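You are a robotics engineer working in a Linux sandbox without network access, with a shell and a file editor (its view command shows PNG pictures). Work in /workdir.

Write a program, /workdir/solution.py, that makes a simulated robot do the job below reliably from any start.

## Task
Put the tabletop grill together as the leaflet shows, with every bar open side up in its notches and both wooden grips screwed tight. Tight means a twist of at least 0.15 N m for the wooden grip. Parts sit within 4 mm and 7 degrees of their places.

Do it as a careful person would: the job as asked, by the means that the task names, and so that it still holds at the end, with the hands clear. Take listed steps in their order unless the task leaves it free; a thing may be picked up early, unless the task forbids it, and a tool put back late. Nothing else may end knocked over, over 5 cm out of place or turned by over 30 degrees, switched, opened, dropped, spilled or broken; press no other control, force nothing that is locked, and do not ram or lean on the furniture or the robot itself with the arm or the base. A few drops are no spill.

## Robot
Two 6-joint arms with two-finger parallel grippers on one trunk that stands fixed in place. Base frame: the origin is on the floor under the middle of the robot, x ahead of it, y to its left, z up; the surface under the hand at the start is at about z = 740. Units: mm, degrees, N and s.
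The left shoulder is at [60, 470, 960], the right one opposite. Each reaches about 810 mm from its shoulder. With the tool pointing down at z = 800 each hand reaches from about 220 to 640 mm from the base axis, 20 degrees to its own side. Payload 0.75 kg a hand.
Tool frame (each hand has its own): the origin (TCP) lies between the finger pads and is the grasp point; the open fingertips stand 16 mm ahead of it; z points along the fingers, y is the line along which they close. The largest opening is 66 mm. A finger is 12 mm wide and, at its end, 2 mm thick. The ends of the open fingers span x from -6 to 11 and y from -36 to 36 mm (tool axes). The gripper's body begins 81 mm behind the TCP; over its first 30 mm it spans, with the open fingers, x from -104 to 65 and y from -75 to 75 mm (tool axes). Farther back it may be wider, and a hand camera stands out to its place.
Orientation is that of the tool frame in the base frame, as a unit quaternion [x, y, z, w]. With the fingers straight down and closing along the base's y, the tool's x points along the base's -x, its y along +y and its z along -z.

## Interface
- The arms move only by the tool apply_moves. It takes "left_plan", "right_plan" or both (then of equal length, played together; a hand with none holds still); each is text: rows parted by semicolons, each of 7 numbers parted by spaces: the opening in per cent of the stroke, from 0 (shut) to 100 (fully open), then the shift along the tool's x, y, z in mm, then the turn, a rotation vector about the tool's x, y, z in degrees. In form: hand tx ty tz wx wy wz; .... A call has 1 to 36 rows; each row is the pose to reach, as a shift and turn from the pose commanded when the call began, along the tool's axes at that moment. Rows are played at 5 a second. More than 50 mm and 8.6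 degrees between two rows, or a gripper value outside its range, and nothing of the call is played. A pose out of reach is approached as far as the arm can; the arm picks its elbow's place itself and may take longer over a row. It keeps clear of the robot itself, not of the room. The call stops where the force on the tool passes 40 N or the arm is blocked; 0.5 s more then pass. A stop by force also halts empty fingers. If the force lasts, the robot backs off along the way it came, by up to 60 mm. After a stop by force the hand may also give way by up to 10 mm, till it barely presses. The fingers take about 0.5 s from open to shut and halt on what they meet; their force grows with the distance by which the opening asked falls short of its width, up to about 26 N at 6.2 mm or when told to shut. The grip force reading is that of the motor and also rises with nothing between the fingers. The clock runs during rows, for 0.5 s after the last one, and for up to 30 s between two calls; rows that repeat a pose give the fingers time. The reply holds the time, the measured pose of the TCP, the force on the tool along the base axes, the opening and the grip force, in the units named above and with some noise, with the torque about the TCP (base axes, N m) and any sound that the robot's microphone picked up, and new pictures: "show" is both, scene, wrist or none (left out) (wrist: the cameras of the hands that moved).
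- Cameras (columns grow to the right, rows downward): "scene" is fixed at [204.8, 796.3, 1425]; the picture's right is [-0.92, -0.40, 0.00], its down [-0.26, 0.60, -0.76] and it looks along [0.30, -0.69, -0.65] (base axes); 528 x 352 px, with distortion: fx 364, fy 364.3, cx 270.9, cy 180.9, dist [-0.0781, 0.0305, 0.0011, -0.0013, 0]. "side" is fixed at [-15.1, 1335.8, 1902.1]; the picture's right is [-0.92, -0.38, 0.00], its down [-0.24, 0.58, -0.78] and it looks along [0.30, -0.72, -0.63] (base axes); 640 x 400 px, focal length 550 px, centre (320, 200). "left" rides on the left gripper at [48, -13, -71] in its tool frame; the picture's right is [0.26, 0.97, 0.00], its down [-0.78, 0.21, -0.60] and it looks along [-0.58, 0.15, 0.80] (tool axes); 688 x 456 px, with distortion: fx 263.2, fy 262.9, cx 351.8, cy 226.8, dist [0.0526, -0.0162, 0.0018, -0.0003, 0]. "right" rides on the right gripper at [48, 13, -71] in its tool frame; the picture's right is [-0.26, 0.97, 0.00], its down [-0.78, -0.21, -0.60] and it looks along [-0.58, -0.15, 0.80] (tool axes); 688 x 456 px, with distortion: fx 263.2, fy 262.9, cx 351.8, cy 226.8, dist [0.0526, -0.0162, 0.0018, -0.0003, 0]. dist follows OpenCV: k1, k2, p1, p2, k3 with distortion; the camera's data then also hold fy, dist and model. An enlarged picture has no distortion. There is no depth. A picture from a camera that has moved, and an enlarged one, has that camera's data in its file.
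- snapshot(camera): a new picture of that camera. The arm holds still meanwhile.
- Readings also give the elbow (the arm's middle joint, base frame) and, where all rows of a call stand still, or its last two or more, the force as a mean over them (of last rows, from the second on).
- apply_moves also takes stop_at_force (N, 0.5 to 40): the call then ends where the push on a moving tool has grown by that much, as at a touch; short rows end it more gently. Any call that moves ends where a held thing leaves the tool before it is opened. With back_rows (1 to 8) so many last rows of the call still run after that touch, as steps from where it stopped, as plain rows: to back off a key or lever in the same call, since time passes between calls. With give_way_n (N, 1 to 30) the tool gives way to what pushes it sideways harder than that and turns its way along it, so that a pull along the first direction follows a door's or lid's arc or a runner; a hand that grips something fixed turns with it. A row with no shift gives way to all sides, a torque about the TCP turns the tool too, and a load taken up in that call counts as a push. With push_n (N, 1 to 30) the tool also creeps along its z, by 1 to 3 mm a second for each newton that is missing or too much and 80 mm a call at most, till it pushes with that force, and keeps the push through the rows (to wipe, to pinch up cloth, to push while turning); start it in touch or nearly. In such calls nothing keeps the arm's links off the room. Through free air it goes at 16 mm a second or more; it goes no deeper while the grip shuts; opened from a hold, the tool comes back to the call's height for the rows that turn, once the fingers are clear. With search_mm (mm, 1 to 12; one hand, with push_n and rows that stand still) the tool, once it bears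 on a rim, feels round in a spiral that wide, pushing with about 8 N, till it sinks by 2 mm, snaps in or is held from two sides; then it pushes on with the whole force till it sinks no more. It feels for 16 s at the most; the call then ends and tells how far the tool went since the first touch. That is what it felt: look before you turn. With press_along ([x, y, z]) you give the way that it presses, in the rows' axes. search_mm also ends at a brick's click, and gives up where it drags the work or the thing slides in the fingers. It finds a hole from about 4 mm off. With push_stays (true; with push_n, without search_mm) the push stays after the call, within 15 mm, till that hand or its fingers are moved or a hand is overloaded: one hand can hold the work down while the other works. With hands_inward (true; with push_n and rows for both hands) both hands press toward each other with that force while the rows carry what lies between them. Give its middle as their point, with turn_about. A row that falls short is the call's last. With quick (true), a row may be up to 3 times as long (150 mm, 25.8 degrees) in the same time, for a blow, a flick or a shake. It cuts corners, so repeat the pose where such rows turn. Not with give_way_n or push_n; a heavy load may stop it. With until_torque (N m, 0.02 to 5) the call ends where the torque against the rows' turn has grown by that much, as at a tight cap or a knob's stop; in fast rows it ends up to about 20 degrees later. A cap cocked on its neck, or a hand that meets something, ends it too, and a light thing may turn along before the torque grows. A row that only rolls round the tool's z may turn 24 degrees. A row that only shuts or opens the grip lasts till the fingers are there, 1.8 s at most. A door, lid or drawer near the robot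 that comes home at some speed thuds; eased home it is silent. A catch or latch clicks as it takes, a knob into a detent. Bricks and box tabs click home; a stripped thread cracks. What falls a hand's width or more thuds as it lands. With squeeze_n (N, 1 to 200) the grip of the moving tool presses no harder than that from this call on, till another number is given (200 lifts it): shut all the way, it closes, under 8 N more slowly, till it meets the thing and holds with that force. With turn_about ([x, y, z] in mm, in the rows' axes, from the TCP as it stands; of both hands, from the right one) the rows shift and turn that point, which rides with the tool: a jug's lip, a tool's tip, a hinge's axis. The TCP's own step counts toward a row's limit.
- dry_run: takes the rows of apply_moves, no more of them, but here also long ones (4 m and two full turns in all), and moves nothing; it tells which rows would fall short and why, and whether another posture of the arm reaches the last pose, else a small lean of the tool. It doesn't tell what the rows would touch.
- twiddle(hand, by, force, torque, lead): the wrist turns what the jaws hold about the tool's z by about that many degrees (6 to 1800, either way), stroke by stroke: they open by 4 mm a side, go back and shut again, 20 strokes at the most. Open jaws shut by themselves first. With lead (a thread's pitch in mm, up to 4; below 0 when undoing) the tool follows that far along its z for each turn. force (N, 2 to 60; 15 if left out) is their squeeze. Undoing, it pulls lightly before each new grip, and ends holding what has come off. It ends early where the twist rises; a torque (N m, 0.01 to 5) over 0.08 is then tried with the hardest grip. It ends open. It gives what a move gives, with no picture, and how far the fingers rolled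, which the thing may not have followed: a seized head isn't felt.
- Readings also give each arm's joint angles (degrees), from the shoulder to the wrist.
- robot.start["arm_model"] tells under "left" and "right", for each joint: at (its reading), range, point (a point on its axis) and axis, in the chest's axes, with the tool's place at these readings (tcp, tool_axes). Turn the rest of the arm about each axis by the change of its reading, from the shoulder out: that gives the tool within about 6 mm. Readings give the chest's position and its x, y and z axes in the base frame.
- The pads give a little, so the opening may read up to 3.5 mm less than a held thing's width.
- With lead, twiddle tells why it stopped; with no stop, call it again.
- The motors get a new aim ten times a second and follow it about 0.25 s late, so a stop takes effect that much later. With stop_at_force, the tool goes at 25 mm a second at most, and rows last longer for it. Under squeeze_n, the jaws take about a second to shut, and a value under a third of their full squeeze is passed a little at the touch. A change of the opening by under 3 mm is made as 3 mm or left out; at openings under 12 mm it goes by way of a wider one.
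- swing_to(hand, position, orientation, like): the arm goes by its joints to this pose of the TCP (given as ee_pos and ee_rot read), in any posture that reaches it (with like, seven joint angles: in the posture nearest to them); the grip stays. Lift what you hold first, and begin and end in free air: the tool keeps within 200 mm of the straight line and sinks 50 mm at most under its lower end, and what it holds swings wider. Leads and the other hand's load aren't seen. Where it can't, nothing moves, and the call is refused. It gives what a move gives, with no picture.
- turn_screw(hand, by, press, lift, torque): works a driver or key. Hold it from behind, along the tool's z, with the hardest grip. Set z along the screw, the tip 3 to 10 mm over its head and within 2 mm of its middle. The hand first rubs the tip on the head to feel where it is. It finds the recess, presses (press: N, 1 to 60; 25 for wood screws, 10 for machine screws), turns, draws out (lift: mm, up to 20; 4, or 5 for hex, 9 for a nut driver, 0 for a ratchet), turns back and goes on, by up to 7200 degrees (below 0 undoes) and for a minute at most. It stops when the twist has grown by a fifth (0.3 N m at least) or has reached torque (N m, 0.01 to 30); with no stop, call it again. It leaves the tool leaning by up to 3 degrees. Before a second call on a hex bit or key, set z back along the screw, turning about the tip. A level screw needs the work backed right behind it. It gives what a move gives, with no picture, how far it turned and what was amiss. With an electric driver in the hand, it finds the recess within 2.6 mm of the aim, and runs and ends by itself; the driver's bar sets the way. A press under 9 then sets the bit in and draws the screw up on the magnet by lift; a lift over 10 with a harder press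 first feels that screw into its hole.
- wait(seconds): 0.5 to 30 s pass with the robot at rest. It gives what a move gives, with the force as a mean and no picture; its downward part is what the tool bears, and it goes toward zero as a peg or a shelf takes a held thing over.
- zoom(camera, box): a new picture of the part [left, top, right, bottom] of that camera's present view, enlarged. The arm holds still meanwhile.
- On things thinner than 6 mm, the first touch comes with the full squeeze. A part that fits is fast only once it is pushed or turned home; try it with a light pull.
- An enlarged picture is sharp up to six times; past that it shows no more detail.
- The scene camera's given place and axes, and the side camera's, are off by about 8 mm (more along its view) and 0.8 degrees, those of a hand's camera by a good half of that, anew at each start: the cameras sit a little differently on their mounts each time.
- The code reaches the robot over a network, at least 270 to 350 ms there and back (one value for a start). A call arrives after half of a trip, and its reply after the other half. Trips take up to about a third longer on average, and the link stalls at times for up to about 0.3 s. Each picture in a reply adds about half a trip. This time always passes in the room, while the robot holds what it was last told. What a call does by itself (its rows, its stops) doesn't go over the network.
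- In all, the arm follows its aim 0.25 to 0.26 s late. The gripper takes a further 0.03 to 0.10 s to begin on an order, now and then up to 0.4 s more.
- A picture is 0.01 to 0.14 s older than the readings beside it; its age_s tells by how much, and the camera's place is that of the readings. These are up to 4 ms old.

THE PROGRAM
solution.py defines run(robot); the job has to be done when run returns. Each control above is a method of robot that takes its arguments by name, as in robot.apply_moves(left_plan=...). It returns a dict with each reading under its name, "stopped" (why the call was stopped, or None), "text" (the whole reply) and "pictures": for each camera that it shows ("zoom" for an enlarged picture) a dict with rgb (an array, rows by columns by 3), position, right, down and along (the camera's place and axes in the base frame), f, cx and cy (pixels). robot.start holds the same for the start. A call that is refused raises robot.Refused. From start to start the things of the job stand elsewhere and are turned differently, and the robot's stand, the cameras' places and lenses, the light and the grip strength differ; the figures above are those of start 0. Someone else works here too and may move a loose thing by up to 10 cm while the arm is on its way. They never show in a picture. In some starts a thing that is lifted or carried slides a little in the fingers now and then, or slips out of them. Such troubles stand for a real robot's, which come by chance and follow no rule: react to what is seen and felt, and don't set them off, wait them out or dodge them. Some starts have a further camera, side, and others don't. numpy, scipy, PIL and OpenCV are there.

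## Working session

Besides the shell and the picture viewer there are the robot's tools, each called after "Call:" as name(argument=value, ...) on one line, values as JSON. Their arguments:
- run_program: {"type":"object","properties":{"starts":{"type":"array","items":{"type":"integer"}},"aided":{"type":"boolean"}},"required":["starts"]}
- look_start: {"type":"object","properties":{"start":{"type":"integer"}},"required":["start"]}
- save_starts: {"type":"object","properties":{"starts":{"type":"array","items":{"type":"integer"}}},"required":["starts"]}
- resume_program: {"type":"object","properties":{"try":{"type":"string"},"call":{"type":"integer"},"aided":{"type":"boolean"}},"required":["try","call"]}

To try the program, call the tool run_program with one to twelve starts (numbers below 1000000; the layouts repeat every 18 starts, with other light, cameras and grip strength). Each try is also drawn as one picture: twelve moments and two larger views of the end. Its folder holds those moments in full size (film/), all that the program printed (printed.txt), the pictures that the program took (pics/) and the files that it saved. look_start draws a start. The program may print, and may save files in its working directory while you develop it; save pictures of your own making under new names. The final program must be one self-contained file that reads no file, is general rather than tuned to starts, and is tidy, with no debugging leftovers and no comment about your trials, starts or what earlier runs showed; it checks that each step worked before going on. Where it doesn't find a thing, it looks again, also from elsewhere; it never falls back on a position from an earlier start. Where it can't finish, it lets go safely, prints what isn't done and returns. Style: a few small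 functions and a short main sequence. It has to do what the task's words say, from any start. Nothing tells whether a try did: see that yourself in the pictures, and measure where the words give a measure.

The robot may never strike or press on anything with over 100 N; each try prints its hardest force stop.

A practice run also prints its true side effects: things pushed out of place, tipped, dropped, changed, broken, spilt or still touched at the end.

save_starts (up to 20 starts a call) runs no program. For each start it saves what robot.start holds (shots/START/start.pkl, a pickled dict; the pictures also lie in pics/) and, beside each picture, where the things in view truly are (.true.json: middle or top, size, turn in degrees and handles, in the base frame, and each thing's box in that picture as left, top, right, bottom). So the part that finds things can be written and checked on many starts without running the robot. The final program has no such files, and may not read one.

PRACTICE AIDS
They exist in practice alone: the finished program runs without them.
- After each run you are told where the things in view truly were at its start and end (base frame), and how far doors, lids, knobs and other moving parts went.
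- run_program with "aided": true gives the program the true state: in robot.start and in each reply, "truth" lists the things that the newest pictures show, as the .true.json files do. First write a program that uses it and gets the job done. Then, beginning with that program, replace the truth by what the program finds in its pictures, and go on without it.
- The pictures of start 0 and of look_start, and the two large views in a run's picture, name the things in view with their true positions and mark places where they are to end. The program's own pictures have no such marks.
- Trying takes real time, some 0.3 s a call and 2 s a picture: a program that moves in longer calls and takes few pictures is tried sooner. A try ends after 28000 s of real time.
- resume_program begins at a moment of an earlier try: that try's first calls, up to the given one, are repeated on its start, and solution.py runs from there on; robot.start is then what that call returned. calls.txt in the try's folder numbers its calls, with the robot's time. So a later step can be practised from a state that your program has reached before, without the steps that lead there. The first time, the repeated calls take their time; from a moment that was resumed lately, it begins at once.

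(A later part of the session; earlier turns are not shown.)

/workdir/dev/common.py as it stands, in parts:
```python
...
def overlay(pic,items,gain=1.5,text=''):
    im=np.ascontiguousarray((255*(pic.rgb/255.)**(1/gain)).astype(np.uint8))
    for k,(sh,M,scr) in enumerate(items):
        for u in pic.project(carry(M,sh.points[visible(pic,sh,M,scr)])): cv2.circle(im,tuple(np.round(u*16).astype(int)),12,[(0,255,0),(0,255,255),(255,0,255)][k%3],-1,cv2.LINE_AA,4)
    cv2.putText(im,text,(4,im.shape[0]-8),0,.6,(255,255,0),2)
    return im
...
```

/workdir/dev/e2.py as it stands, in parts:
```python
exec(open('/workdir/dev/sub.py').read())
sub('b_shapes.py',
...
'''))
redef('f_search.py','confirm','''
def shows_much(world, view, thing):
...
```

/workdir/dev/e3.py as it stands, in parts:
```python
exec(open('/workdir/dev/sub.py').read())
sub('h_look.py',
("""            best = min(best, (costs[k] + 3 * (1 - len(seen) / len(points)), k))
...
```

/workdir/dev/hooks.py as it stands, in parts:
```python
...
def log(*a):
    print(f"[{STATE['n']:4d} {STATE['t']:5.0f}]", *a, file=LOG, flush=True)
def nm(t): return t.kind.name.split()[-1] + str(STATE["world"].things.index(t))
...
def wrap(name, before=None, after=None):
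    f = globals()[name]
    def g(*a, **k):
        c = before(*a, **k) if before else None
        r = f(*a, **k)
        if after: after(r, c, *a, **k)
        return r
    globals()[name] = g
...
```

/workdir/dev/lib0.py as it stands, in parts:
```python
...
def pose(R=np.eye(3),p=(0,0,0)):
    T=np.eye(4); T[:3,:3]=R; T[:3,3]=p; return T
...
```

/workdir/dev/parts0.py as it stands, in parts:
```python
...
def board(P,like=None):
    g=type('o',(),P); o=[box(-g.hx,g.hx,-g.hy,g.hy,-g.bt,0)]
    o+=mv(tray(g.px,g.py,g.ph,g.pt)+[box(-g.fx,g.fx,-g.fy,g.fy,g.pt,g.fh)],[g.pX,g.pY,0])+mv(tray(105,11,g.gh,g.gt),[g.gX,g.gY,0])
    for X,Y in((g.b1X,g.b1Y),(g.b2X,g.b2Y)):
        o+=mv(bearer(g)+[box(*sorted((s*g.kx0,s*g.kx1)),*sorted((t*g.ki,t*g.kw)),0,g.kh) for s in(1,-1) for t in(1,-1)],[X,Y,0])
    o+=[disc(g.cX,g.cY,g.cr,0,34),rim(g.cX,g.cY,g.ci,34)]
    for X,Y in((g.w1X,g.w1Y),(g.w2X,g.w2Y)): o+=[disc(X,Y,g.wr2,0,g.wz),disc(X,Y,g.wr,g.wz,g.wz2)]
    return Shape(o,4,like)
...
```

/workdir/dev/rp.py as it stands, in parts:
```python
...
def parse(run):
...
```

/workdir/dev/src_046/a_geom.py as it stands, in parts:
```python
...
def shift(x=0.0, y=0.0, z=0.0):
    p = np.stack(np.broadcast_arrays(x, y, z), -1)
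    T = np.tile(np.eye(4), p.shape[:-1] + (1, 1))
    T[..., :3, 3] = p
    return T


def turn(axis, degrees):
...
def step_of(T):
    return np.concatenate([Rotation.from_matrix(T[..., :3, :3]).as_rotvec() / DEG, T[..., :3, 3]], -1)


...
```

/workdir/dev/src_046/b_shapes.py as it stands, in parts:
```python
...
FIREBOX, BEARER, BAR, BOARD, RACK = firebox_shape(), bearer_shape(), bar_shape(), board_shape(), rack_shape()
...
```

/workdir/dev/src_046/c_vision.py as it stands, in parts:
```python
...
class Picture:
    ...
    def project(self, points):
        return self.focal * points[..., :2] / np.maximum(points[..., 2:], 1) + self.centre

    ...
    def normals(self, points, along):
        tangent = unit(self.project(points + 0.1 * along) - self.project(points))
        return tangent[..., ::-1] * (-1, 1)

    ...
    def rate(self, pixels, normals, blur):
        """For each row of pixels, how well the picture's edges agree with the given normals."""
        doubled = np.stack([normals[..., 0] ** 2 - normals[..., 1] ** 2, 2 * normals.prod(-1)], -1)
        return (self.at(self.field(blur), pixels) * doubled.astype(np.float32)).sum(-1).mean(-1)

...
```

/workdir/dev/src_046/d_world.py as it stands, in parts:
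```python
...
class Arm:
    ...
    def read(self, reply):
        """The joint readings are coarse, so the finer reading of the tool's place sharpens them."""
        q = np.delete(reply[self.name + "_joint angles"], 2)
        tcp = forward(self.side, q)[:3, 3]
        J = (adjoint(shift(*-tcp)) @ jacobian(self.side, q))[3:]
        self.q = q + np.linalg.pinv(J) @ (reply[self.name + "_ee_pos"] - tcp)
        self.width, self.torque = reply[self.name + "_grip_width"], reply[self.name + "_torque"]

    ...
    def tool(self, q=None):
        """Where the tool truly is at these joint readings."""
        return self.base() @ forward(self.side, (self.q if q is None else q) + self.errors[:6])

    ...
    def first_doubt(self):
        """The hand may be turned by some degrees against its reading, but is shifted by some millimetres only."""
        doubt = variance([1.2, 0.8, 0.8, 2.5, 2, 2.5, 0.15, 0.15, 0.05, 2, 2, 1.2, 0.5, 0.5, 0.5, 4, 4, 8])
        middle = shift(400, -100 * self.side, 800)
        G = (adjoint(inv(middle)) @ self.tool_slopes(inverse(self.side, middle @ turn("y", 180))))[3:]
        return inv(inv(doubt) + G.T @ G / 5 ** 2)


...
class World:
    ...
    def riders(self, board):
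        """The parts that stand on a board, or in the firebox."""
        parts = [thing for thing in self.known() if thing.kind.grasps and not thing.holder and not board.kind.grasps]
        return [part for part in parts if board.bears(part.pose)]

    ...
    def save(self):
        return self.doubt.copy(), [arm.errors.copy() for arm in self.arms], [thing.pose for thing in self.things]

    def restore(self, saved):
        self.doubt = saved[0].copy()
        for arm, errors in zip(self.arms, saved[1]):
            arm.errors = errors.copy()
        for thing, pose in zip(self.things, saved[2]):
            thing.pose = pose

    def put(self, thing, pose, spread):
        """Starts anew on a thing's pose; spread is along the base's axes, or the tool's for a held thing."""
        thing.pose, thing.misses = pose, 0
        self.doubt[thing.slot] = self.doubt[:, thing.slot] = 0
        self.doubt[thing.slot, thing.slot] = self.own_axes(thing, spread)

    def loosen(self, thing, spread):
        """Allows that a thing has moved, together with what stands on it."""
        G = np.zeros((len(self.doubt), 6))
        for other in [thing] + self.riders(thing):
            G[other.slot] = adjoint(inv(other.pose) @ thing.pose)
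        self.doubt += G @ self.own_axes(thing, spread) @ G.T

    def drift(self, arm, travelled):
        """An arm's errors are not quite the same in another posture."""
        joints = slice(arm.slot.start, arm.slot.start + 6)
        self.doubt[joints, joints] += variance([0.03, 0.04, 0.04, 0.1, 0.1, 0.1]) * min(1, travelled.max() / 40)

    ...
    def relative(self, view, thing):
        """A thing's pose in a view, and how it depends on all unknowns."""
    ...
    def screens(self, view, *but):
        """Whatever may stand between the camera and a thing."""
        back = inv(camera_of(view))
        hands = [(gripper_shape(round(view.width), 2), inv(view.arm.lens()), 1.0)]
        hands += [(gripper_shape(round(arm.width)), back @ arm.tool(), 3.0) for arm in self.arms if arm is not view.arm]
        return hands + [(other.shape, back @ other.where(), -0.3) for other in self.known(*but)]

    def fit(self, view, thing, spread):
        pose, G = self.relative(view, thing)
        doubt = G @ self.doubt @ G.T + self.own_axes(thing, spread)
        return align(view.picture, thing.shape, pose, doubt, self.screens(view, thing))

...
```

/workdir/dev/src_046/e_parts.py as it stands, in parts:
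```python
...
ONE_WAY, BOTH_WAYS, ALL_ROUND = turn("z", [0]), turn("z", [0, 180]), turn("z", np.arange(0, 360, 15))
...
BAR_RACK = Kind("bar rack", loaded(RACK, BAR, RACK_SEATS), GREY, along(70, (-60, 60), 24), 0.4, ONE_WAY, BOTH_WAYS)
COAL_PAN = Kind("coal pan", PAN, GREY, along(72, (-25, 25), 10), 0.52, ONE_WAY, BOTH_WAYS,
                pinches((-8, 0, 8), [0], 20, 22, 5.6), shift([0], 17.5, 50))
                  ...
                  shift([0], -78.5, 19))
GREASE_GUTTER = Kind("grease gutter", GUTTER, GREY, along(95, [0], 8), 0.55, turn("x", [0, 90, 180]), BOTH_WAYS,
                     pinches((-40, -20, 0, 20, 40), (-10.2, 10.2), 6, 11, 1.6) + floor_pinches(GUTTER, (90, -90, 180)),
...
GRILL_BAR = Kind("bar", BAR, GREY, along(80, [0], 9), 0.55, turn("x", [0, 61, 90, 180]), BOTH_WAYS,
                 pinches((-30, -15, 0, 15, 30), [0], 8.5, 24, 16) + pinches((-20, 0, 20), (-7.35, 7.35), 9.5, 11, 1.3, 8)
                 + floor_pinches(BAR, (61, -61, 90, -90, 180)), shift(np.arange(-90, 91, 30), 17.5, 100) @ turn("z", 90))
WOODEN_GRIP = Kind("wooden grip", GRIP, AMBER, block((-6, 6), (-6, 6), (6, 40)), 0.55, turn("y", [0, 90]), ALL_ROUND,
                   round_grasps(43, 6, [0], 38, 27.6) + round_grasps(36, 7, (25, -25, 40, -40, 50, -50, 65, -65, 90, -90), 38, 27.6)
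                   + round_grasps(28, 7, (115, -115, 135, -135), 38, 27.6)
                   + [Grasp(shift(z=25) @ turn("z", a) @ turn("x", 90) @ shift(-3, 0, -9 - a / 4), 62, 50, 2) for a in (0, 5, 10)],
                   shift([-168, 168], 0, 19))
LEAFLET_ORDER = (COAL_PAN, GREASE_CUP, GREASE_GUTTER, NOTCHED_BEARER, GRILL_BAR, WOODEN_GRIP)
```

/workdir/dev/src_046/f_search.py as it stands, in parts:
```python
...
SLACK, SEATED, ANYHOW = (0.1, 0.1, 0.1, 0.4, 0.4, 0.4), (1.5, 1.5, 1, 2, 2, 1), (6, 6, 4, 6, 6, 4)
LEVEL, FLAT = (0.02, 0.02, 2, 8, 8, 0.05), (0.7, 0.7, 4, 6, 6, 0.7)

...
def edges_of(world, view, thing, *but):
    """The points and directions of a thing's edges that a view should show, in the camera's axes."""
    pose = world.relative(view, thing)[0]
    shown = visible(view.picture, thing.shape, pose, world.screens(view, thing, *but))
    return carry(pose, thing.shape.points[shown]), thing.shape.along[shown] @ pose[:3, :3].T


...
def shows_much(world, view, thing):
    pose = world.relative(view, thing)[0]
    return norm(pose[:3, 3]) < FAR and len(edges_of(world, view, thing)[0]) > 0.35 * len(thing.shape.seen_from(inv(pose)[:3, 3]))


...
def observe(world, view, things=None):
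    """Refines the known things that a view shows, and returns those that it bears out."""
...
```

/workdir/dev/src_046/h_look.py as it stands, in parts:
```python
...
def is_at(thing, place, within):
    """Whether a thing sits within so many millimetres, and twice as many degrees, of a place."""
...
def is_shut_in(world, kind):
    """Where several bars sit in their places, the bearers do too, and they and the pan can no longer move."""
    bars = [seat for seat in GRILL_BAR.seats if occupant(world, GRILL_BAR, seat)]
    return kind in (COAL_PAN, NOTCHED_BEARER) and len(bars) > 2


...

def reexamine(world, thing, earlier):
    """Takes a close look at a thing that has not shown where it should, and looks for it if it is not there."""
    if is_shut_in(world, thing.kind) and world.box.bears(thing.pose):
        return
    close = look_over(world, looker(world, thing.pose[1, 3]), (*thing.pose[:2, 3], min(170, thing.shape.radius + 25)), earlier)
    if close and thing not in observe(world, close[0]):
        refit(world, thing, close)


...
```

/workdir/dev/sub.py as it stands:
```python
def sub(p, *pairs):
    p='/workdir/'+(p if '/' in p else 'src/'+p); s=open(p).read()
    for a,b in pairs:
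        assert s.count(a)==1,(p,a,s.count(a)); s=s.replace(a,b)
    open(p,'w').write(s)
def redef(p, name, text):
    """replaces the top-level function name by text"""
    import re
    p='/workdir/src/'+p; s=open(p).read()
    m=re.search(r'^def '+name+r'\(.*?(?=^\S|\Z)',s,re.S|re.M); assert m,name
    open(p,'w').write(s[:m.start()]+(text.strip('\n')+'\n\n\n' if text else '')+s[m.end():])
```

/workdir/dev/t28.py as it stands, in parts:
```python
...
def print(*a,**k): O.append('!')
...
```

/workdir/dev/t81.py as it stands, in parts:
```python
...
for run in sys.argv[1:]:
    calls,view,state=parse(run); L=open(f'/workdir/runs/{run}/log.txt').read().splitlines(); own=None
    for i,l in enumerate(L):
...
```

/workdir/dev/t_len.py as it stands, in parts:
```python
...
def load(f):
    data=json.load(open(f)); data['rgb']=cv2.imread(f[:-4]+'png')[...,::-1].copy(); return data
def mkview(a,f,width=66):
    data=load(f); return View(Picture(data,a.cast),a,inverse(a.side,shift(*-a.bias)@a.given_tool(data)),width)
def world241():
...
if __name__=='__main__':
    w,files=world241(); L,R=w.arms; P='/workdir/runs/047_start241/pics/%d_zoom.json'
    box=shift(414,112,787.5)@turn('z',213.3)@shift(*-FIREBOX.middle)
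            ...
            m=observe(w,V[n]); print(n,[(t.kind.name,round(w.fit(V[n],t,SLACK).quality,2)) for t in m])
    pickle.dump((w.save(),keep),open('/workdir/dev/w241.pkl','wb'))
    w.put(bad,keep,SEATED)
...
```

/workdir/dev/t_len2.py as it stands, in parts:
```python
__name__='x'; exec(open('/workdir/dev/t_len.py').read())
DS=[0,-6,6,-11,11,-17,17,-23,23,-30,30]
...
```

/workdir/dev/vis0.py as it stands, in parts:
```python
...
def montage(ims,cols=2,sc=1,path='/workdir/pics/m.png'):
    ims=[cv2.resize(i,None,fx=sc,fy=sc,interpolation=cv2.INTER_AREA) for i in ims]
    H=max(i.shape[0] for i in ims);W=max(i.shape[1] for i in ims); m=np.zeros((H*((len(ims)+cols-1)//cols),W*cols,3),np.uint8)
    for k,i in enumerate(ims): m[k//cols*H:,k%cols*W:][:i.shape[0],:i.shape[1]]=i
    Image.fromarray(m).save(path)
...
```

Call:
save_starts(starts=[217,218,219,220,221,224,225,226,227,230,231,232,234,235,236,237,238,239])

```text
shots/217: start.pkl, pics/000_scene.true.json, pics/000_right.true.json, pics/000_left.true.json, pics/000_side.true.json
shots/218: start.pkl, pics/000_scene.true.json, pics/000_right.true.json, pics/000_left.true.json, pics/000_side.true.json
shots/219: start.pkl, pics/000_scene.true.json, pics/000_right.true.json, pics/000_left.true.json, pics/000_side.true.json
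shots/220: start.pkl, pics/000_scene.true.json, pics/000_right.true.json, pics/000_left.true.json, pics/000_side.true.json
shots/221: start.pkl, pics/000_scene.true.json, pics/000_right.true.json, pics/000_left.true.json, pics/000_side.true.json
shots/224: start.pkl, pics/000_scene.true.json, pics/000_right.true.json, pics/000_left.true.json, pics/000_side.true.json
shots/225: start.pkl, pics/000_scene.true.json, pics/000_right.true.json, pics/000_left.true.json, pics/000_side.true.json
shots/226: start.pkl, pics/000_scene.true.json, pics/000_right.true.json, pics/000_left.true.json, pics/000_side.true.json
shots/227: start.pkl, pics/000_scene.true.json, pics/000_right.true.json, pics/000_left.true.json, pics/000_side.true.json
shots/230: start.pkl, pics/000_scene.true.json, pics/000_right.true.json, pics/000_left.true.json, pics/000_side.true.json
shots/231: start.pkl, pics/000_scene.true.json, pics/000_right.true.json, pics/000_left.true.json, pics/000_side.true.json
shots/232: start.pkl, pics/000_scene.true.json, pics/000_right.true.json, pics/000_left.true.json, pics/000_side.true.json
shots/234: start.pkl, pics/000_scene.true.json, pics/000_right.true.json, pics/000_left.true.json, pics/000_side.true.json
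shots/235: start.pkl, pics/000_scene.true.json, pics/000_right.true.json, pics/000_left.true.json, pics/000_side.true.json
shots/236: start.pkl, pics/000_scene.true.json, pics/000_right.true.json, pics/000_left.true.json, pics/000_side.true.json
shots/237: start.pkl, pics/000_scene.true.json, pics/000_right.true.json, pics/000_left.true.json, pics/000_side.true.json
shots/238: start.pkl, pics/000_scene.true.json, pics/000_right.true.json, pics/000_left.true.json, pics/000_side.true.json
shots/239: start.pkl, pics/000_scene.true.json, pics/000_right.true.json, pics/000_left.true.json, pics/000_side.true.json
```

```bash
cd /workdir && cat > dev/t_len3.py <<'E'
__name__='x'; exec(open('/workdir/dev/t_len.py').read())
XS=np.arange(-40,41,1.)
def profile(w,v,t):
    points,along=edges_of(w,v,t); axis=w.relative(v,t)[0][:3,0]; pic=v.picture
    ends=abs(along@axis)<0.5; out=[]
    for sel in (ends,~ends):
        if not sel.any(): out.append((0,np.zeros((3,len(XS))))); continue
        P=points[sel]+XS[:,None,None]*axis; N=pic.normals(P,along[sel])
        out.append((sel.sum(),np.array([pic.rate(pic.project(P),N,b)*sel.sum() for b in(0.5,1,1.5)])))
    return out
R={}
w,files=world241(); L,Rr=w.arms; P='/workdir/runs/047_start241/pics/%d_zoom.json'
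saved,keep=pickle.load(open('/workdir/dev/w241.pkl','rb')); w.restore(saved); w.put(w.things[13],keep,SEATED)
V={n:mkview(a,P%n) for n,a in((824,L),(827,Rr),(959,L),(963,Rr))}
for pair in((824,827),(959,963)):
    for n in pair: observe(w,V[n])
    for k in range(7): R['241',pair[0],k]=[profile(w,V[n],w.things[8+k]) for n in pair]
for run in sorted(glob.glob('/workdir/runs/04[25]_start*')):
    run=run.split('/')[-1]; T=open(f'/workdir/runs/{run}/log.txt').read()
    calls,view,state=parse(run)
    pairs=[m for b in T.split('INSPECT')[1:] for m in [re.findall(r'see (\d+) \w+ f\d+ (.*)',b)[:2]] if len(m)==2][-2:]
    for pair in pairs:
        ns=[int(p[0]) for p in pair]; w=state(ns[0])
        if w.box.pose is None: continue
        m=[m for m in re.findall(r'END firebox0 c=\[(.*?)\] yaw=(\S+)',T)][0]
        box=shift(*map(float,m[0].split()))@turn('z',float(m[1]))@shift(*-FIREBOX.middle); w.put(w.box,box,(.05,.05,.5,2,2,.3)); k=3
        for kind in LEAFLET_ORDER:
            for seat in kind.seats:
                w.things[k].pose=None
                if kind is not WOODEN_GRIP: w.put(w.things[k],box@seat,(.5,.5,.5,.7,.7,.4))
                k+=1
        for a in w.arms: w.doubt[a.slot,a.slot]=a.first_doubt()*0.1
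        vs=[view(n) for n in ns]; ok=[len([t for t in observe(w,v) if t.kind is GRILL_BAR]) for v in vs+vs]
        print(run,ns,ok,flush=True)
        if min(ok[2:])>=5:
            for k in range(7): R[run[-3:],ns[0],k]=[profile(w,v,w.things[8+k]) for v in vs]
pickle.dump(R,open('/workdir/dev/len.pkl','wb'))
E
time OMP_NUM_THREADS=1 python3 dev/t_len3.py | cut -c1-60 | paste - - 
```

```text
True	TrueTraceback (most recent call last):
  File "/workdir/dev/t_len3.py", line 19, in <module>
    run=run.split('/')[-1]; T=open(f'/workdir/runs/{run}/log.txt').read()
                              ~~~~^^^^^^^^^^^^^^^^^^^^^^^^^^^^^^^^
FileNotFoundError: [Errno 2] No such file or directory: '/workdir/runs/042_start216/log.txt'

real	0m2.169s
user	0m2.036s
sys	0m0.142s
```

```bash
cd /workdir && ls runs/*/log.txt | tr '\n' ' '; sed -i "s#runs/04\[25\]_start\*#runs/045_start*#" dev/t_len3.py; time OMP_NUM_THREADS=1 python3 dev/t_len3.py | cut -c1-60 | paste - - 
```

```text
runs/013_start11/log.txt runs/014_start11/log.txt runs/015_start11/log.txt runs/015_start29/log.txt runs/016_start1/log.txt runs/016_start11/log.txt runs/016_start9/log.txt runs/017_start1/log.txt runs/017_start11/log.txt runs/017_start9/log.txt runs/018_start19/log.txt runs/018_start21/log.txt runs/018_start27/log.txt runs/018_start30/log.txt runs/018_start34/log.txt runs/018_start36/log.txt runs/020_start38/log.txt runs/020_start39/log.txt runs/020_start40/log.txt runs/020_start41/log.txt runs/020_start42/log.txt runs/020_start43/log.txt runs/020_start44/log.txt runs/020_start46/log.txt runs/020_start49/log.txt runs/020_start50/log.txt runs/020_start51/log.txt runs/020_start53/log.txt runs/023_start54/log.txt runs/023_start57/log.txt runs/023_start60/log.txt runs/023_start63/log.txt runs/023_start64/log.txt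 runs/023_start68/log.txt runs/023_start69/log.txt runs/023_start71/log.txt runs/025_start72/log.txt runs/025_start73/log.txt runs/025_start75/log.txt runs/025_start77/log.txt runs/025_start81/log.txt runs/025_start82/log.txt runs/025_start85/log.txt runs/025_start87/log.txt runs/027_start104/log.txt runs/027_start105/log.txt runs/027_start106/log.txt runs/027_start90/log.txt runs/027_start93/log.txt runs/027_start94/log.txt runs/027_start96/log.txt runs/027_start99/log.txt runs/028_start93/log.txt runs/029_start93/log.txt runs/030_start108/log.txt runs/030_start111/log.txt runs/030_start112/log.txt runs/030_start114/log.txt runs/030_start115/log.txt runs/030_start117/log.txt runs/030_start122/log.txt runs/030_start123/log.txt runs/032_start108/log.txt runs/032_start111/log.txt runs/032_start112/log.txt runs/032_start115/log.txt runs/032_start57/log.txt runs/032_start64/log.txt runs/032_start93/log.txt runs/032_start99/log.txt runs/033_start126/log.txt runs/033_start128/log.txt runs/033_start129/log.txt runs/033_start130/log.txt runs/033_start132/log.txt runs/033_start133/log.txt runs/033_start135/log.txt runs/033_start139/log.txt runs/033_start140/log.txt runs/033_start141/log.txt runs/035_start145/log.txt runs/035_start147/log.txt runs/035_start149/log.txt runs/035_start151/log.txt runs/035_start152/log.txt runs/035_start154/log.txt runs/035_start155/log.txt runs/035_start156/log.txt runs/035_start160/log.txt runs/035_start161/log.txt runs/036_start162/log.txt runs/036_start165/log.txt runs/036_start166/log.txt runs/036_start167/log.txt runs/036_start168/log.txt runs/036_start169/log.txt runs/036_start171/log.txt runs/036_start172/log.txt runs/036_start174/log.txt runs/036_start176/log.txt runs/037_start163/log.txt runs/037_start164/log.txt runs/037_start170/log.txt runs/037_start173/log.txt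 runs/037_start175/log.txt runs/037_start177/log.txt runs/037_start178/log.txt runs/037_start179/log.txt runs/037_start183/log.txt runs/037_start187/log.txt runs/037_start190/log.txt runs/037_start194/log.txt runs/039_start179/log.txt runs/040_start179/log.txt runs/041_start195/log.txt runs/041_start197/log.txt runs/041_start199/log.txt runs/041_start200/log.txt runs/041_start203/log.txt runs/041_start206/log.txt runs/045_start228/log.txt runs/045_start229/log.txt runs/045_start230/log.txt runs/045_start231/log.txt runs/045_start232/log.txt runs/045_start233/log.txt runs/045_start234/log.txt runs/045_start235/log.txt runs/045_start236/log.txt runs/045_start237/log.txt runs/045_start238/log.txt runs/045_start239/log.txt True	True
045_start228 [772, 775] [7, 7, 7, 7]	045_start228 [916, 920] [7, 7, 7, 7]
045_start229 [825, 828] [6, 7, 6, 7]	045_start229 [983, 987] [7, 7, 7, 7]
045_start230 [794, 797] [7, 7, 7, 7]	045_start230 [972, 976] [7, 7, 7, 7]
045_start231 [601, 604] [7, 7, 7, 7]	045_start231 [731, 735] [7, 7, 7, 7]
045_start232 [578, 581] [7, 7, 7, 7]	045_start232 [710, 714] [7, 7, 7, 7]
045_start233 [751, 754] [7, 7, 7, 7]	045_start233 [922, 925] [7, 7, 7, 7]
045_start234 [738, 742] [7, 7, 7, 7]	045_start234 [873, 877] [7, 7, 7, 7]
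045_start235 [670, 673] [7, 7, 7, 7]	045_start235 [798, 802] [7, 7, 7, 7]
045_start236 [591, 594] [7, 7, 7, 7]	045_start236 [727, 731] [7, 7, 7, 7]
045_start237 [729, 732] [7, 7, 7, 7]	045_start237 [861, 864] [7, 7, 7, 7]
045_start238 [731, 734] [7, 7, 7, 7]	045_start238 [875, 878] [7, 7, 7, 7]
045_start239 [660, 663] [6, 7, 6, 7]	045_start239 [806, 810] [6, 7, 6, 7]
real	0m34.969s
user	0m35.408s
sys	0m0.493s
```

```bash
cd /workdir && sed -i "s#sorted(glob.glob('/workdir/runs/045_start\*'))#[r for r in sorted(glob.glob('/workdir/runs/0[34][0257]_start*')+glob.glob('/workdir/runs/045_start*')) if os.path.exists(r+'/log.txt') and os.path.exists('/workdir/shots/'+r.split('start')[1]) and os.path.exists(r+'/pics')]#; s#R\[run\[-3:\]#R[run#" dev/t_len3.py && python3 - <<'E'
s=open('/workdir/dev/t_len3.py').read()
s=s.replace("in [r for r in sorted(glob.glob('/workdir/runs/0[34][0257]_start*')+glob.glob('/workdir/runs/045_start*'))","in [r for r in sorted(glob.glob('/workdir/runs/0[34][0257]_start*'))")
s=s.replace("    calls,view,state=parse(run)\n","    if len(re.findall(r'END bar\\d+ .* seat',T))<7: continue\n    try: calls,view,state=parse(run); state(1)\n    except Exception as e: print(run,'skip',repr(e)); continue\n")
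open('/workdir/dev/t_len3.py','w').write(s)
E
OMP_NUM_THREADS=1 python3 dev/t_len3.py | cut -c1-60 | paste - - - | tail -30
cat > dev/t_len4.py <<'E'
import pickle,numpy as np,cv2
R=pickle.load(open('/workdir/dev/len.pkl','rb')); XS=np.arange(-40,41.)
np.set_printoptions(precision=2,suppress=True,linewidth=220)
print(len(R))
for b in range(3):
  for wl in (0,0.5,1):
    rat=[];bad=[];det=[]
    for key,v in R.items():
        S=sum(p[0][1][b]+wl*(p[1][1][b]) for p in v); 
        if wl: S=S-wl*sum(p[1][1][b][abs(XS)<=20].min() for p in v)
        r=S[abs(XS)>4].max()/max(1e-3,S[abs(XS)<=2].max())
        if key[0]=='241' and key[2]==5: bad.append((round(r,2),XS[S.argmax()]))
        else:
            rat.append(r)
            x0=XS[S.argmax()]
            det+= [S[abs(XS-x0-d)>4].max()/max(1e-3,S[abs(XS-x0-d)<=2].max()) for d in(-15,-9,-6,6,9,15)]
    print(b,wl,'good',np.percentile(rat,[50,90,99,100]),'shifted',np.percentile(det,[0,1,10,50]),'241',bad)
E
python3 dev/t_len4.py
```

```text
True	True	030_start108 [812, 815] [7, 7, 7, 7]
030_start108 [936, 939] [7, 7, 7, 7]	030_start114 [876, 879] [7, 7, 7, 7]	030_start114 [1069, 1073] [7, 7, 7, 7]
030_start115 [1128, 1131] [7, 7, 7, 7]	030_start115 [1134, 1137] [7, 7, 7, 7]	030_start117 [1046, 1049] [7, 7, 7, 7]
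030_start117 [1052, 1055] [7, 7, 7, 7]	030_start122 [1654, 1657] [7, 7, 7, 7]	030_start122 [1660, 1663] [7, 7, 7, 7]
030_start123 [711, 714] [7, 7, 7, 7]	030_start123 [891, 894] [7, 7, 7, 7]	037_start163 [693, 696] [7, 7, 7, 7]
037_start163 [820, 824] [7, 7, 7, 7]	037_start164 [617, 620] [7, 7, 7, 7]	037_start164 [743, 747] [7, 7, 7, 7]
037_start170 [656, 659] [7, 7, 7, 7]	037_start170 [786, 790] [7, 7, 7, 7]	037_start173 [557, 560] [7, 7, 7, 7]
037_start173 [695, 699] [7, 7, 7, 7]	037_start175 [745, 748] [7, 7, 7, 7]	037_start175 [884, 888] [7, 7, 7, 7]
037_start177 [588, 591] [7, 7, 7, 7]	037_start177 [729, 733] [7, 7, 7, 7]	037_start178 [597, 600] [7, 7, 7, 7]
037_start178 [731, 735] [6, 7, 7, 7]	037_start179 [772, 775] [7, 7, 7, 7]	037_start179 [899, 902] [6, 7, 7, 7]
037_start183 [747, 750] [7, 7, 7, 7]	037_start183 [1029, 1032] [7, 7, 7, 7]	037_start187 [777, 780] [7, 7, 7, 7]
037_start187 [938, 941] [7, 7, 7, 7]	037_start190 [643, 646] [7, 7, 7, 7]	037_start190 [854, 857] [7, 7, 7, 7]
037_start194 [937, 940] [7, 7, 7, 7]	037_start194 [974, 978] [7, 7, 7, 7]	040_start179 skip AssertionError((165, 53))
045_start228 [772, 775] [7, 7, 7, 7]	045_start228 [916, 920] [7, 7, 7, 7]	045_start229 [825, 828] [6, 7, 6, 7]
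045_start229 [983, 987] [7, 7, 7, 7]	045_start230 [794, 797] [7, 7, 7, 7]	045_start230 [972, 976] [7, 7, 7, 7]
045_start231 [601, 604] [7, 7, 7, 7]	045_start231 [731, 735] [7, 7, 7, 7]	045_start232 [578, 581] [7, 7, 7, 7]
045_start232 [710, 714] [7, 7, 7, 7]	045_start233 [751, 754] [7, 7, 7, 7]	045_start233 [922, 925] [7, 7, 7, 7]
045_start234 [738, 742] [7, 7, 7, 7]	045_start234 [873, 877] [7, 7, 7, 7]	045_start235 [670, 673] [7, 7, 7, 7]
045_start235 [798, 802] [7, 7, 7, 7]	045_start236 [591, 594] [7, 7, 7, 7]	045_start236 [727, 731] [7, 7, 7, 7]
045_start237 [729, 732] [7, 7, 7, 7]	045_start237 [861, 864] [7, 7, 7, 7]	045_start238 [731, 734] [7, 7, 7, 7]
045_start238 [875, 878] [7, 7, 7, 7]	045_start239 [660, 663] [6, 7, 6, 7]	045_start239 [806, 810] [6, 7, 6, 7]
434Traceback (most recent call last):
  File "/workdir/dev/t_len4.py", line 16, in <module>
    det+= [S[abs(XS-x0-d)>4].max()/max(1e-3,S[abs(XS-x0-d)<=2].max()) for d in(-15,-9,-6,6,9,15)]
                                            ~~~~~~~~~~~~~~~~~~~~~~^^
    return umr_maximum(a, axis, None, out, keepdims, initial, where)
ValueError: zero-size array to reduction operation maximum which has no identity
```

```bash
cd /workdir && sed -i 's/x0=XS\[S.argmax()\]/x0=0/' dev/t_len4.py && python3 dev/t_len4.py && cat >> dev/t_len4.py <<'E'
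b=1
rows=[]
for key,v in R.items():
    S=sum(p[0][1][b] for p in v); r=S[abs(XS)>4].max()/max(1e-3,S[abs(XS)<=2].max()); rows.append((r,key,XS[S.argmax()],S[abs(XS)<=2].max(),[p[0][0] for p in v]))
for r in sorted(rows,key=lambda r:-r[0])[:14]: print(r)
print(np.percentile([r[3]/sum(r[4]) for r in rows],[0,1,5,50,95]))
E
python3 dev/t_len4.py | tail -15
```

```text
434
0 0 good [0.24 0.69 1.12 6.8 ] shifted [ -468.03     1.15     3.1  24058.31] 241 [(np.float64(20517.41), np.float64(8.0)), (np.float64(25043.66), np.float64(9.0))]
0 0.5 good [0.47 0.6  0.77 0.86] shifted [1.17 1.45 1.9  3.01] 241 [(np.float64(1.72), np.float64(8.0)), (np.float64(1.89), np.float64(9.0))]
0 1 good [0.58 0.68 0.77 0.86] shifted [1.16 1.36 1.57 2.1 ] 241 [(np.float64(1.45), np.float64(8.0)), (np.float64(1.6), np.float64(9.0))]
1 0 good [ 0.26  0.82  1.4  54.08] shifted [-2772.28     0.97     2.62 18516.3 ] 241 [(np.float64(16624.99), np.float64(8.0)), (np.float64(20255.34), np.float64(9.0))]
1 0.5 good [0.5  0.63 0.81 0.88] shifted [1.13 1.38 1.81 2.87] 241 [(np.float64(1.63), np.float64(8.0)), (np.float64(1.85), np.float64(9.0))]
1 1 good [0.6  0.7  0.79 0.86] shifted [1.14 1.32 1.52 2.03] 241 [(np.float64(1.4), np.float64(8.0)), (np.float64(1.58), np.float64(9.0))]
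2 0 good [ 0.31  1.08  1.96 18.35] shifted [-5699.56     0.75     2.16 13127.95] 241 [(np.float64(12158.82), np.float64(8.0)), (np.float64(15498.34), np.float64(9.0))]
2 0.5 good [0.54 0.68 0.87 1.  ] shifted [1.   1.28 1.68 2.65] 241 [(np.float64(1.54), np.float64(8.0)), (np.float64(1.77), np.float64(9.0))]
2 1 good [0.63 0.74 0.82 0.88] shifted [1.1  1.26 1.44 1.93] 241 [(np.float64(1.36), np.float64(8.0)), (np.float64(1.53), np.float64(9.0))]
(np.float64(20255.34236431122), ('241', 959, 5), np.float64(9.0), np.float64(-3.189887937158346), [np.int64(34), np.int64(20)])
(np.float64(16624.99412894249), ('241', 824, 5), np.float64(8.0), np.float64(-2.2078135013580322), [np.int64(19), np.int64(22)])
(np.float64(54.078729388907675), ('037_start179', 899, 2), np.float64(-7.0), np.float64(0.11838262900710106), [np.int64(34), np.int64(22)])
(np.float64(1.6626755256952939), ('045_start237', 729, 0), np.float64(-11.0), np.float64(14.686048552393913), [np.int64(30), np.int64(40)])
(np.float64(1.6558872193098684), ('045_start237', 729, 4), np.float64(-8.0), np.float64(13.943476488813758), [np.int64(28), np.int64(46)])
(np.float64(1.458420066512737), ('045_start237', 729, 5), np.float64(-9.0), np.float64(20.556344404816628), [np.int64(17), np.int64(41)])
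(np.float64(1.420080897871556), ('037_start178', 597, 4), np.float64(-11.0), np.float64(28.943517118692398), [np.int64(40), np.int64(46)])
(np.float64(1.3517505406473167), ('037_start178', 597, 5), np.float64(-10.0), np.float64(30.32539850473404), [np.int64(39), np.int64(41)])
(np.float64(1.260196541054963), ('037_start178', 597, 1), np.float64(-10.0), np.float64(23.31336249411106), [np.int64(51), np.int64(45)])
(np.float64(1.2432862041311077), ('037_start178', 597, 2), np.float64(-11.0), np.float64(28.816190779209137), [np.int64(46), np.int64(48)])
(np.float64(1.2321252681337735), ('037_start175', 745, 5), np.float64(-10.0), np.float64(16.12633565068245), [np.int64(33), np.int64(25)])
(np.float64(1.2316478404768256), ('037_start178', 597, 0), np.float64(-32.0), np.float64(17.636675387620926), [np.int64(48), np.int64(36)])
(np.float64(1.2201165842389945), ('045_start237', 729, 3), np.float64(-11.0), np.float64(10.579307477921247), [np.int64(42), np.int64(49)])
(np.float64(1.1750401630597034), ('045_start237', 729, 1), np.float64(-8.0), np.float64(21.529415234923363), [np.int64(27), np.int64(46)])
[-0.06  0.1   0.21  0.37  0.54]
```

```bash
cd /workdir && cat > dev/t_len5.py <<'E'
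__name__='x'; exec(open('/workdir/dev/t_len.py').read())
XS=np.arange(-40,41,1.)
def profile(w,v,t):
    points,along=edges_of(w,v,t); axis=w.relative(v,t)[0][:3,0]; pic=v.picture
    if not len(points): return 0,0*XS
    P=points+XS[:,None,None]*axis
    return len(points),pic.rate(pic.project(P),pic.normals(P,along),0.5)*len(points)
R={}
for run in [r for r in sorted(glob.glob('/workdir/runs/037_start*')+glob.glob('/workdir/runs/045_start*')) if os.path.exists('/workdir/shots/'+r.split('start')[1])]:
    run=run.split('/')[-1]; T=open(f'/workdir/runs/{run}/log.txt').read()
    calls,view,state=parse(run)
    pairs=[m for b in T.split('INSPECT')[1:] for m in [re.findall(r'see (\d+) \w+ f\d+ (.*)',b)[:2]] if len(m)==2]
    for pair in pairs:
        ns=[int(p[0]) for p in pair]; w=state(ns[0])
        m=[m for m in re.findall(r'END firebox0 c=\[(.*?)\] yaw=(\S+)',T)][0]
        box=shift(*map(float,m[0].split()))@turn('z',float(m[1]))@shift(*-FIREBOX.middle); w.put(w.box,box,(.05,.05,.5,2,2,.3))
        for t in w.things[3:]:
            if t.pose is not None:
                s=[s for s in t.kind.seats if is_at(t,box@s,8)]
                if s: w.put(t,box@s[0],(.5,.5,.5,1.2,1.2,.4))
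        for a in w.arms: w.doubt[a.slot,a.slot]=a.first_doubt()*0.1
        vs=[view(n) for n in ns]; ms=[observe(w,v) for v in vs]
        if not all(w.box in m for m in ms): continue
        for t in w.riders(w.box):
            if t.kind.spins is BOTH_WAYS and t in ms[0]+ms[1] and any(is_at(t,w.box.pose@s,3) for s in t.kind.seats):
                R[run,ns[0],t.kind.name,w.things.index(t),is_shut_in(w,COAL_PAN)]=[profile(w,v,t) for v in vs]
pickle.dump(R,open('/workdir/dev/len5.pkl','wb'))
for name in('coal pan','grease gutter','bearer','bar'):
  for shut in(False,True):
    rows=[]
    for key,v in R.items():
        if key[2]==name and key[4]==shut:
            S=sum(p[1] for p in v); rows.append([S[abs(XS)>3].max()-S[abs(XS)<=3].max(),XS[S.argmax()],min(S[abs(XS-d)>3].max()-S[abs(XS-d)<=3].max() for d in(-15,-8,8,15))])
    if rows: rows=np.array(rows); print(name,shut,len(rows),'margin',np.percentile(rows[:,0],[50,90,99,100]),'argmax',np.percentile(abs(rows[:,1]),[50,90,100]),'if shifted',np.percentile(rows[:,2],[0,5,50]))
E
time OMP_NUM_THREADS=1 python3 dev/t_len5.py
```

```text
coal pan False 96 margin [-159.23 -127.08 -115.56 -114.5 ] argmax [0. 0. 0.] if shifted [130.44 150.8  184.66]
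coal pan True 49 margin [-46.91 -27.37 -15.51 -14.03] argmax [0. 1. 2.] if shifted [39.69 49.95 75.67]
grease gutter False 48 margin [-113.52  -84.48  -66.96  -59.07] argmax [0. 0. 0.] if shifted [ 59.07  80.71 116.44]
grease gutter True 49 margin [-106.74  -69.    -36.59  -25.44] argmax [0. 1. 1.] if shifted [ 65.42  72.94 131.51]
bearer False 48 margin [-62.94 -41.03 -10.05  -6.33] argmax [0. 0. 0.] if shifted [  9.47  32.79 117.56]
bearer True 98 margin [-53.16 -42.32 -30.32 -23.68] argmax [0. 1. 1.] if shifted [44.02 49.04 66.13]
bar True 343 margin [-48.62 -37.11 -24.12 -13.34] argmax [0. 0. 1.] if shifted [13.34 36.15 52.71]
real	1m33.614s
user	1m35.098s
sys	0m1.057s
```

```bash
cd /workdir && cat > dev/t_len6.py <<'E'
__name__='x'; exec(open('/workdir/dev/t_len.py').read())
XS=np.arange(-40,41,1.)
def profile(w,v,t):
    points,along=edges_of(w,v,t); axis=w.relative(v,t)[0][:3,0]; pic=v.picture
    P=points+XS[:,None,None]*axis
    return pic.rate(pic.project(P),pic.normals(P,along),0.5)*len(points)
w,files=world241(); L,R=w.arms; P='/workdir/runs/047_start241/pics/%s.json'
saved,keep=pickle.load(open('/workdir/dev/w241.pkl','rb')); w.restore(saved)
bar=w.things[13]; w.things[14].pose=None; bar.pose=None
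V={n:mkview(a,P%n,wd) for n,a,wd in(('753_left',L,15),('756_zoom',R,66),('760_zoom',R,66),('765_zoom',R,66),('778_left',L,66),('780_zoom',R,66))}
L.q=V['753_left'].q; L.width=15; vs=[V[n] for n in('753_left','756_zoom','760_zoom','765_zoom')]
for a in w.arms: w.drift(a,np.array([99]))
for v in vs: print([t.kind.name for t in observe(w,v)])
T=L.tool(); seat=w.box.pose@GRILL_BAR.seats[5]; print('tool in seat',step_of(inv(seat)@T@turn('y',180)),step_of(inv(seat@turn('z',180))@T@turn('y',180)))
gs=[g for g in GRILL_BAR.grasps if g.width==16 and g.opening==24]
g,spin=min(((g,s) for g in gs for s in BOTH_WAYS),key=lambda c:norm(step_of(inv(shift(z=20)@seat@c[1])@T@inv(c[0].tool))*(3,3,3,1,1,.1)))
print('grasp',step_of(g.tool@shift(4,0,16)@turn('y',180)),'nominal in seat',step_of(inv(seat@spin)@T@inv(g.tool)))
bar.holder,bar.grasp,L.held=L,g,bar; base=w.save()
w.put(bar,inv(g.tool),(0.7,1,.7,1,.4,1)); w.loosen(bar,(0.3,4,.3,3,.1,3)); start=w.save()
ims=[]
for v in vs:
    f=w.fit(v,bar,SLACK); m=observe(w,v,[bar]); print('q',f.count,round(f.quality,2),step_of(bar.pose@g.tool),'scan',XS[profile(w,v,bar).argmax()])
    ims.append(overlay(v.picture,[(BAR,w.relative(v,bar)[0],w.screens(v,bar))],1))
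    if not m and v is not vs[0]:
        w.loosen(bar,(1,10,1,6,.2,6))
        for u in(vs[0],v): f=w.fit(u,bar,SLACK); observe(w,u,[bar]); print('   again',f.count,round(f.quality,2),step_of(bar.pose@g.tool),'scan',XS[profile(w,u,bar).argmax()])
montage(ims,2,1.1)
E
OMP_NUM_THREADS=1 python3 dev/t_len6.py
```

```text
True
True
['firebox', 'coal pan', 'bearer', 'bar', 'bar', 'bar', 'bar', 'bar']
['firebox', 'coal pan', 'grease gutter', 'bearer', 'bearer', 'bar', 'bar', 'bar', 'bar']
['firebox', 'coal pan', 'grease gutter', 'bearer', 'bearer', 'bar', 'bar', 'bar', 'bar']
['firebox', 'coal pan', 'grease gutter', 'bearer', 'bearer', 'bar', 'bar', 'bar', 'bar', 'bar']
tool in seat [ 0.2  -0.    0.19  2.95  0.14 44.77] [  -0.     -0.31 -179.81   -2.95   -0.14   44.77]
grasp [ 0.  -0.   0.   0.   0.   8.5] nominal in seat [ 0.2  -0.    0.19 -1.05  0.21 20.27]
q 241 0.67 [-0.1   1.45  0.   -0.23 -0.05  3.49] scan -1.0
q 427 0.58 [-0.27  1.08  0.02  1.16 -0.14 -0.49] scan 0.0
q 432 0.63 [-0.27  1.04  0.02  1.18 -0.12 -0.31] scan 0.0
q 238 0.68 [-0.22  1.01  0.05  1.18 -0.16 -0.35] scan 4.0
```

View /workdir/pics/m.png

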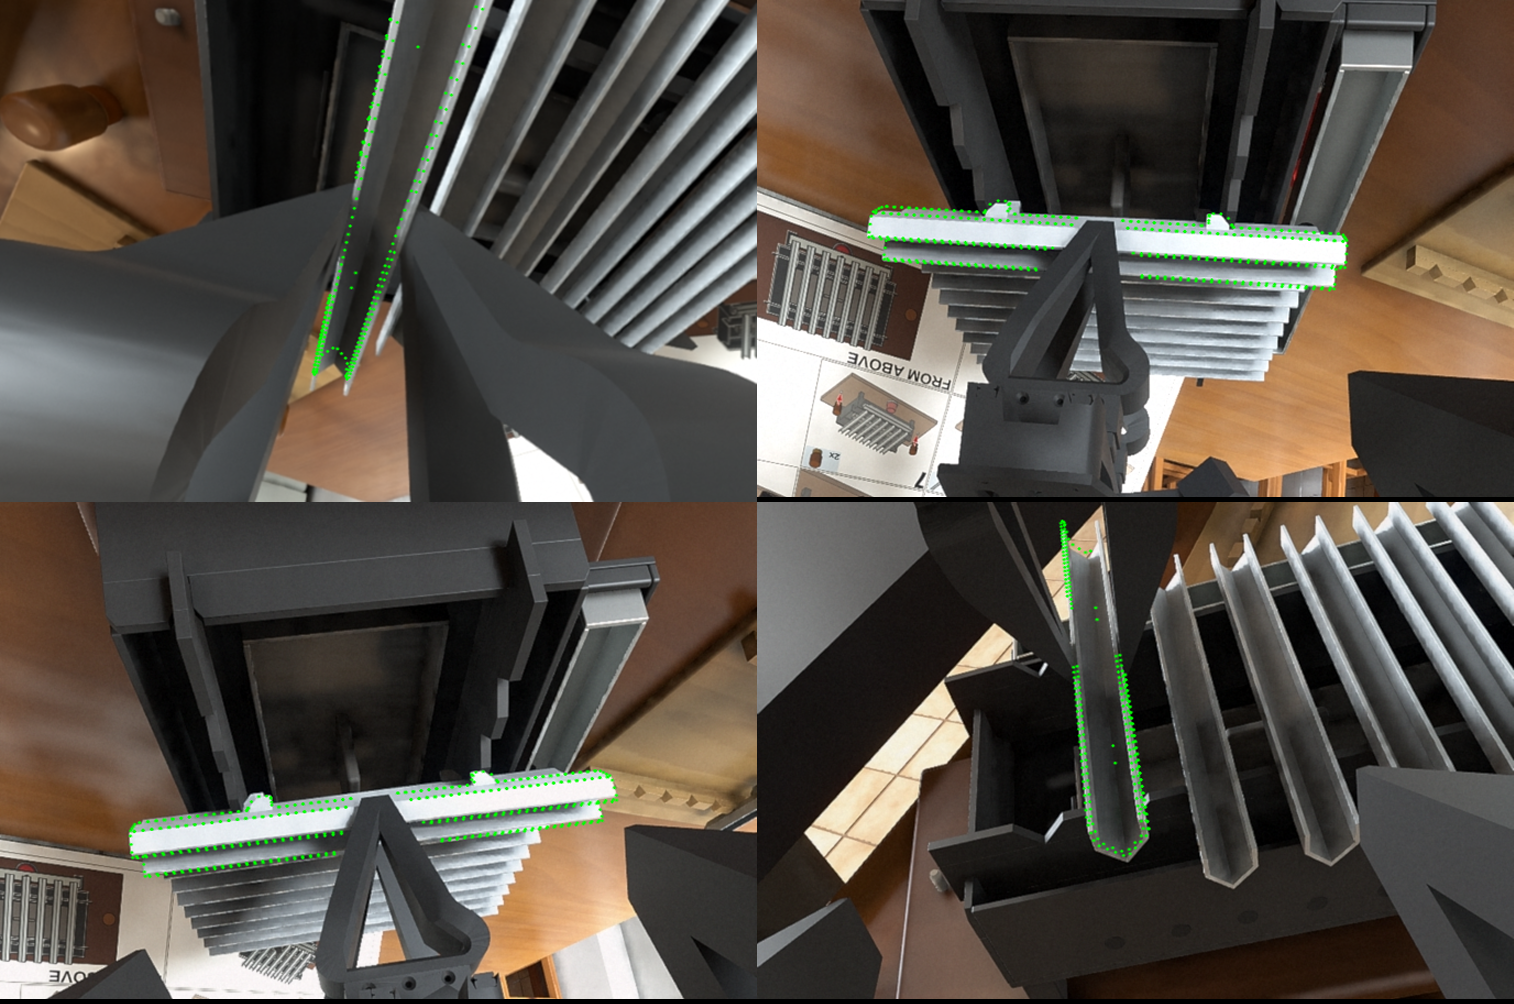

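```bash
cd /workdir && python3 - <<'E'
exec(open('/workdir/dev/sub.py').read())
redef('h_look.py','inspect','''
def overhang(world, views, thing):
    """How far along its length a long part lies from where it is thought to be. Only its ends tell."""
    xs, scores = np.arange(-40, 41), 0
    for view in views:
        picture, (points, along) = view.picture, edges_of(world, view, thing)
        if len(points):
            moved = points + xs[:, None, None] * world.relative(view, thing)[0][:3, 0]
            scores = scores + len(points) * picture.rate(picture.project(moved), picture.normals(moved, along), 0.5)
    return xs[np.argmax(scores - 0.5 * abs(xs))]


def inspect(world):
    """Looks at the grill from two sides. A long part that juts out may ride on the edge of its seat."""
    views, shown, matched = [], [], []
    for arm in world.arms:
        for view in look_over(world, arm, (*world.box.pose[:2, 3], 150), views):
            views.append(view)
            matched += observe(world, view)
            shown += [part for part in world.riders(world.box) if shows_much(world, view, part)]
    for thing in [world.box] + world.riders(world.box):
        if thing not in matched and (thing in shown or thing is world.box):
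            reexamine(world, thing, views)
        elif thing in shown and thing.kind.spins is BOTH_WAYS and abs(x := overhang(world, views, thing)) > 3:
            world.put(thing, thing.pose @ shift(x), RIDING)
            for view in views:
                observe(world, view, [thing])
''')
sub('f_search.py',("LEVEL, FLAT = (0.02, 0.02, 2, 8, 8, 0.05), (0.7, 0.7, 4, 6, 6, 0.7)","LEVEL, FLAT, RIDING = (0.02, 0.02, 2, 8, 8, 0.05), (0.7, 0.7, 4, 6, 6, 0.7), (3, 3, 1, 2, 2, 3)"))
E
cat > dev/t_len7.py <<'E'
__name__='x'; exec(open('/workdir/dev/t_len.py').read())
w,files=world241(); L,Rr=w.arms; P='/workdir/runs/047_start241/pics/%d_zoom.json'
saved,keep=pickle.load(open('/workdir/dev/w241.pkl','rb'))
V={n:mkview(a,P%n) for n,a in((824,L),(827,Rr),(959,L),(963,Rr))}
reexamine=lambda w,t,v:print('reexamine',t.kind.name)
for pair in((824,827),(959,963))*2:
    w.restore(saved); w.put(w.things[13],keep,(.3,.3,.3,.5,.5,.4))
    look_over=lambda w,arm,*a:[V[n] for n in pair if V[n].arm is arm]
    inspect(w); print(pair,step_of(inv(keep)@w.things[13].pose),[is_at(w.things[8+k],w.box.pose@GRILL_BAR.seats[k],3) for k in range(7)])
E
OMP_NUM_THREADS=1 python3 dev/t_len7.py
cat > dev/fault.py <<'E'


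# ======== development: mis-seat some parts and make the program believe that they sit
FAULTS = {}
_insert, _leave = insert, leave
def insert(world, thing, place, slack):
    if "plan" not in FAULTS:
        r = np.random.default_rng(int(abs(world.board.pose[0, 3]) * 1000)); ks = r.choice(7, 2, replace=False)
        FAULTS["plan"] = {("bar", int(k)): float(d) for k, d in zip(ks, r.choice([-1, 1], 2) * (8, r.choice([6, 11, 17])))}
        FAULTS["plan"]["grease gutter", 0] = float(r.choice([-6, 6])); log("FAULT plan", FAULTS["plan"])
    FAULTS["now"] = None
    for k, seat in enumerate(thing.kind.seats):
        if norm((world.box.pose @ seat - place)[:3, 3]) < 1 and (thing.kind.name, k) in FAULTS["plan"]:
            d = FAULTS["plan"].pop((thing.kind.name, k)); log("FAULT", nm(thing), k, d); FAULTS["now"] = place
            _insert(world, thing, place @ shift(d), 8); return 0
    return _insert(world, thing, place, slack)
def leave(world, thing, step):
    _leave(world, thing, step)
    if FAULTS.get("now") is not None:
        world.put(thing, FAULTS["now"], (.5, .5, .5, .6, .6, .6)); FAULTS["now"] = None
wrap("overhang", after=lambda r, c, w, v, t: abs(r) > 1 and log("OVERHANG", nm(t), r))
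E
dev/mk.sh dev/hooks.py dev/fault.py
```

```text
True
True
(824, 827) [ 0.06 -2.98  0.22  8.66 -0.14  2.95] [True, True, True, True, True, False, True]
(959, 963) [ 0.11 -3.04  0.3   8.86 -0.12  2.96] [True, True, True, True, True, False, True]
(824, 827) [ 0.09 -2.98  0.22  8.66 -0.14  2.96] [True, True, True, True, True, False, True]
(959, 963) [-0.26 -3.1   0.26  8.89 -0.16  2.91] [True, True, True, True, True, False, True]
2346 solution.py
```

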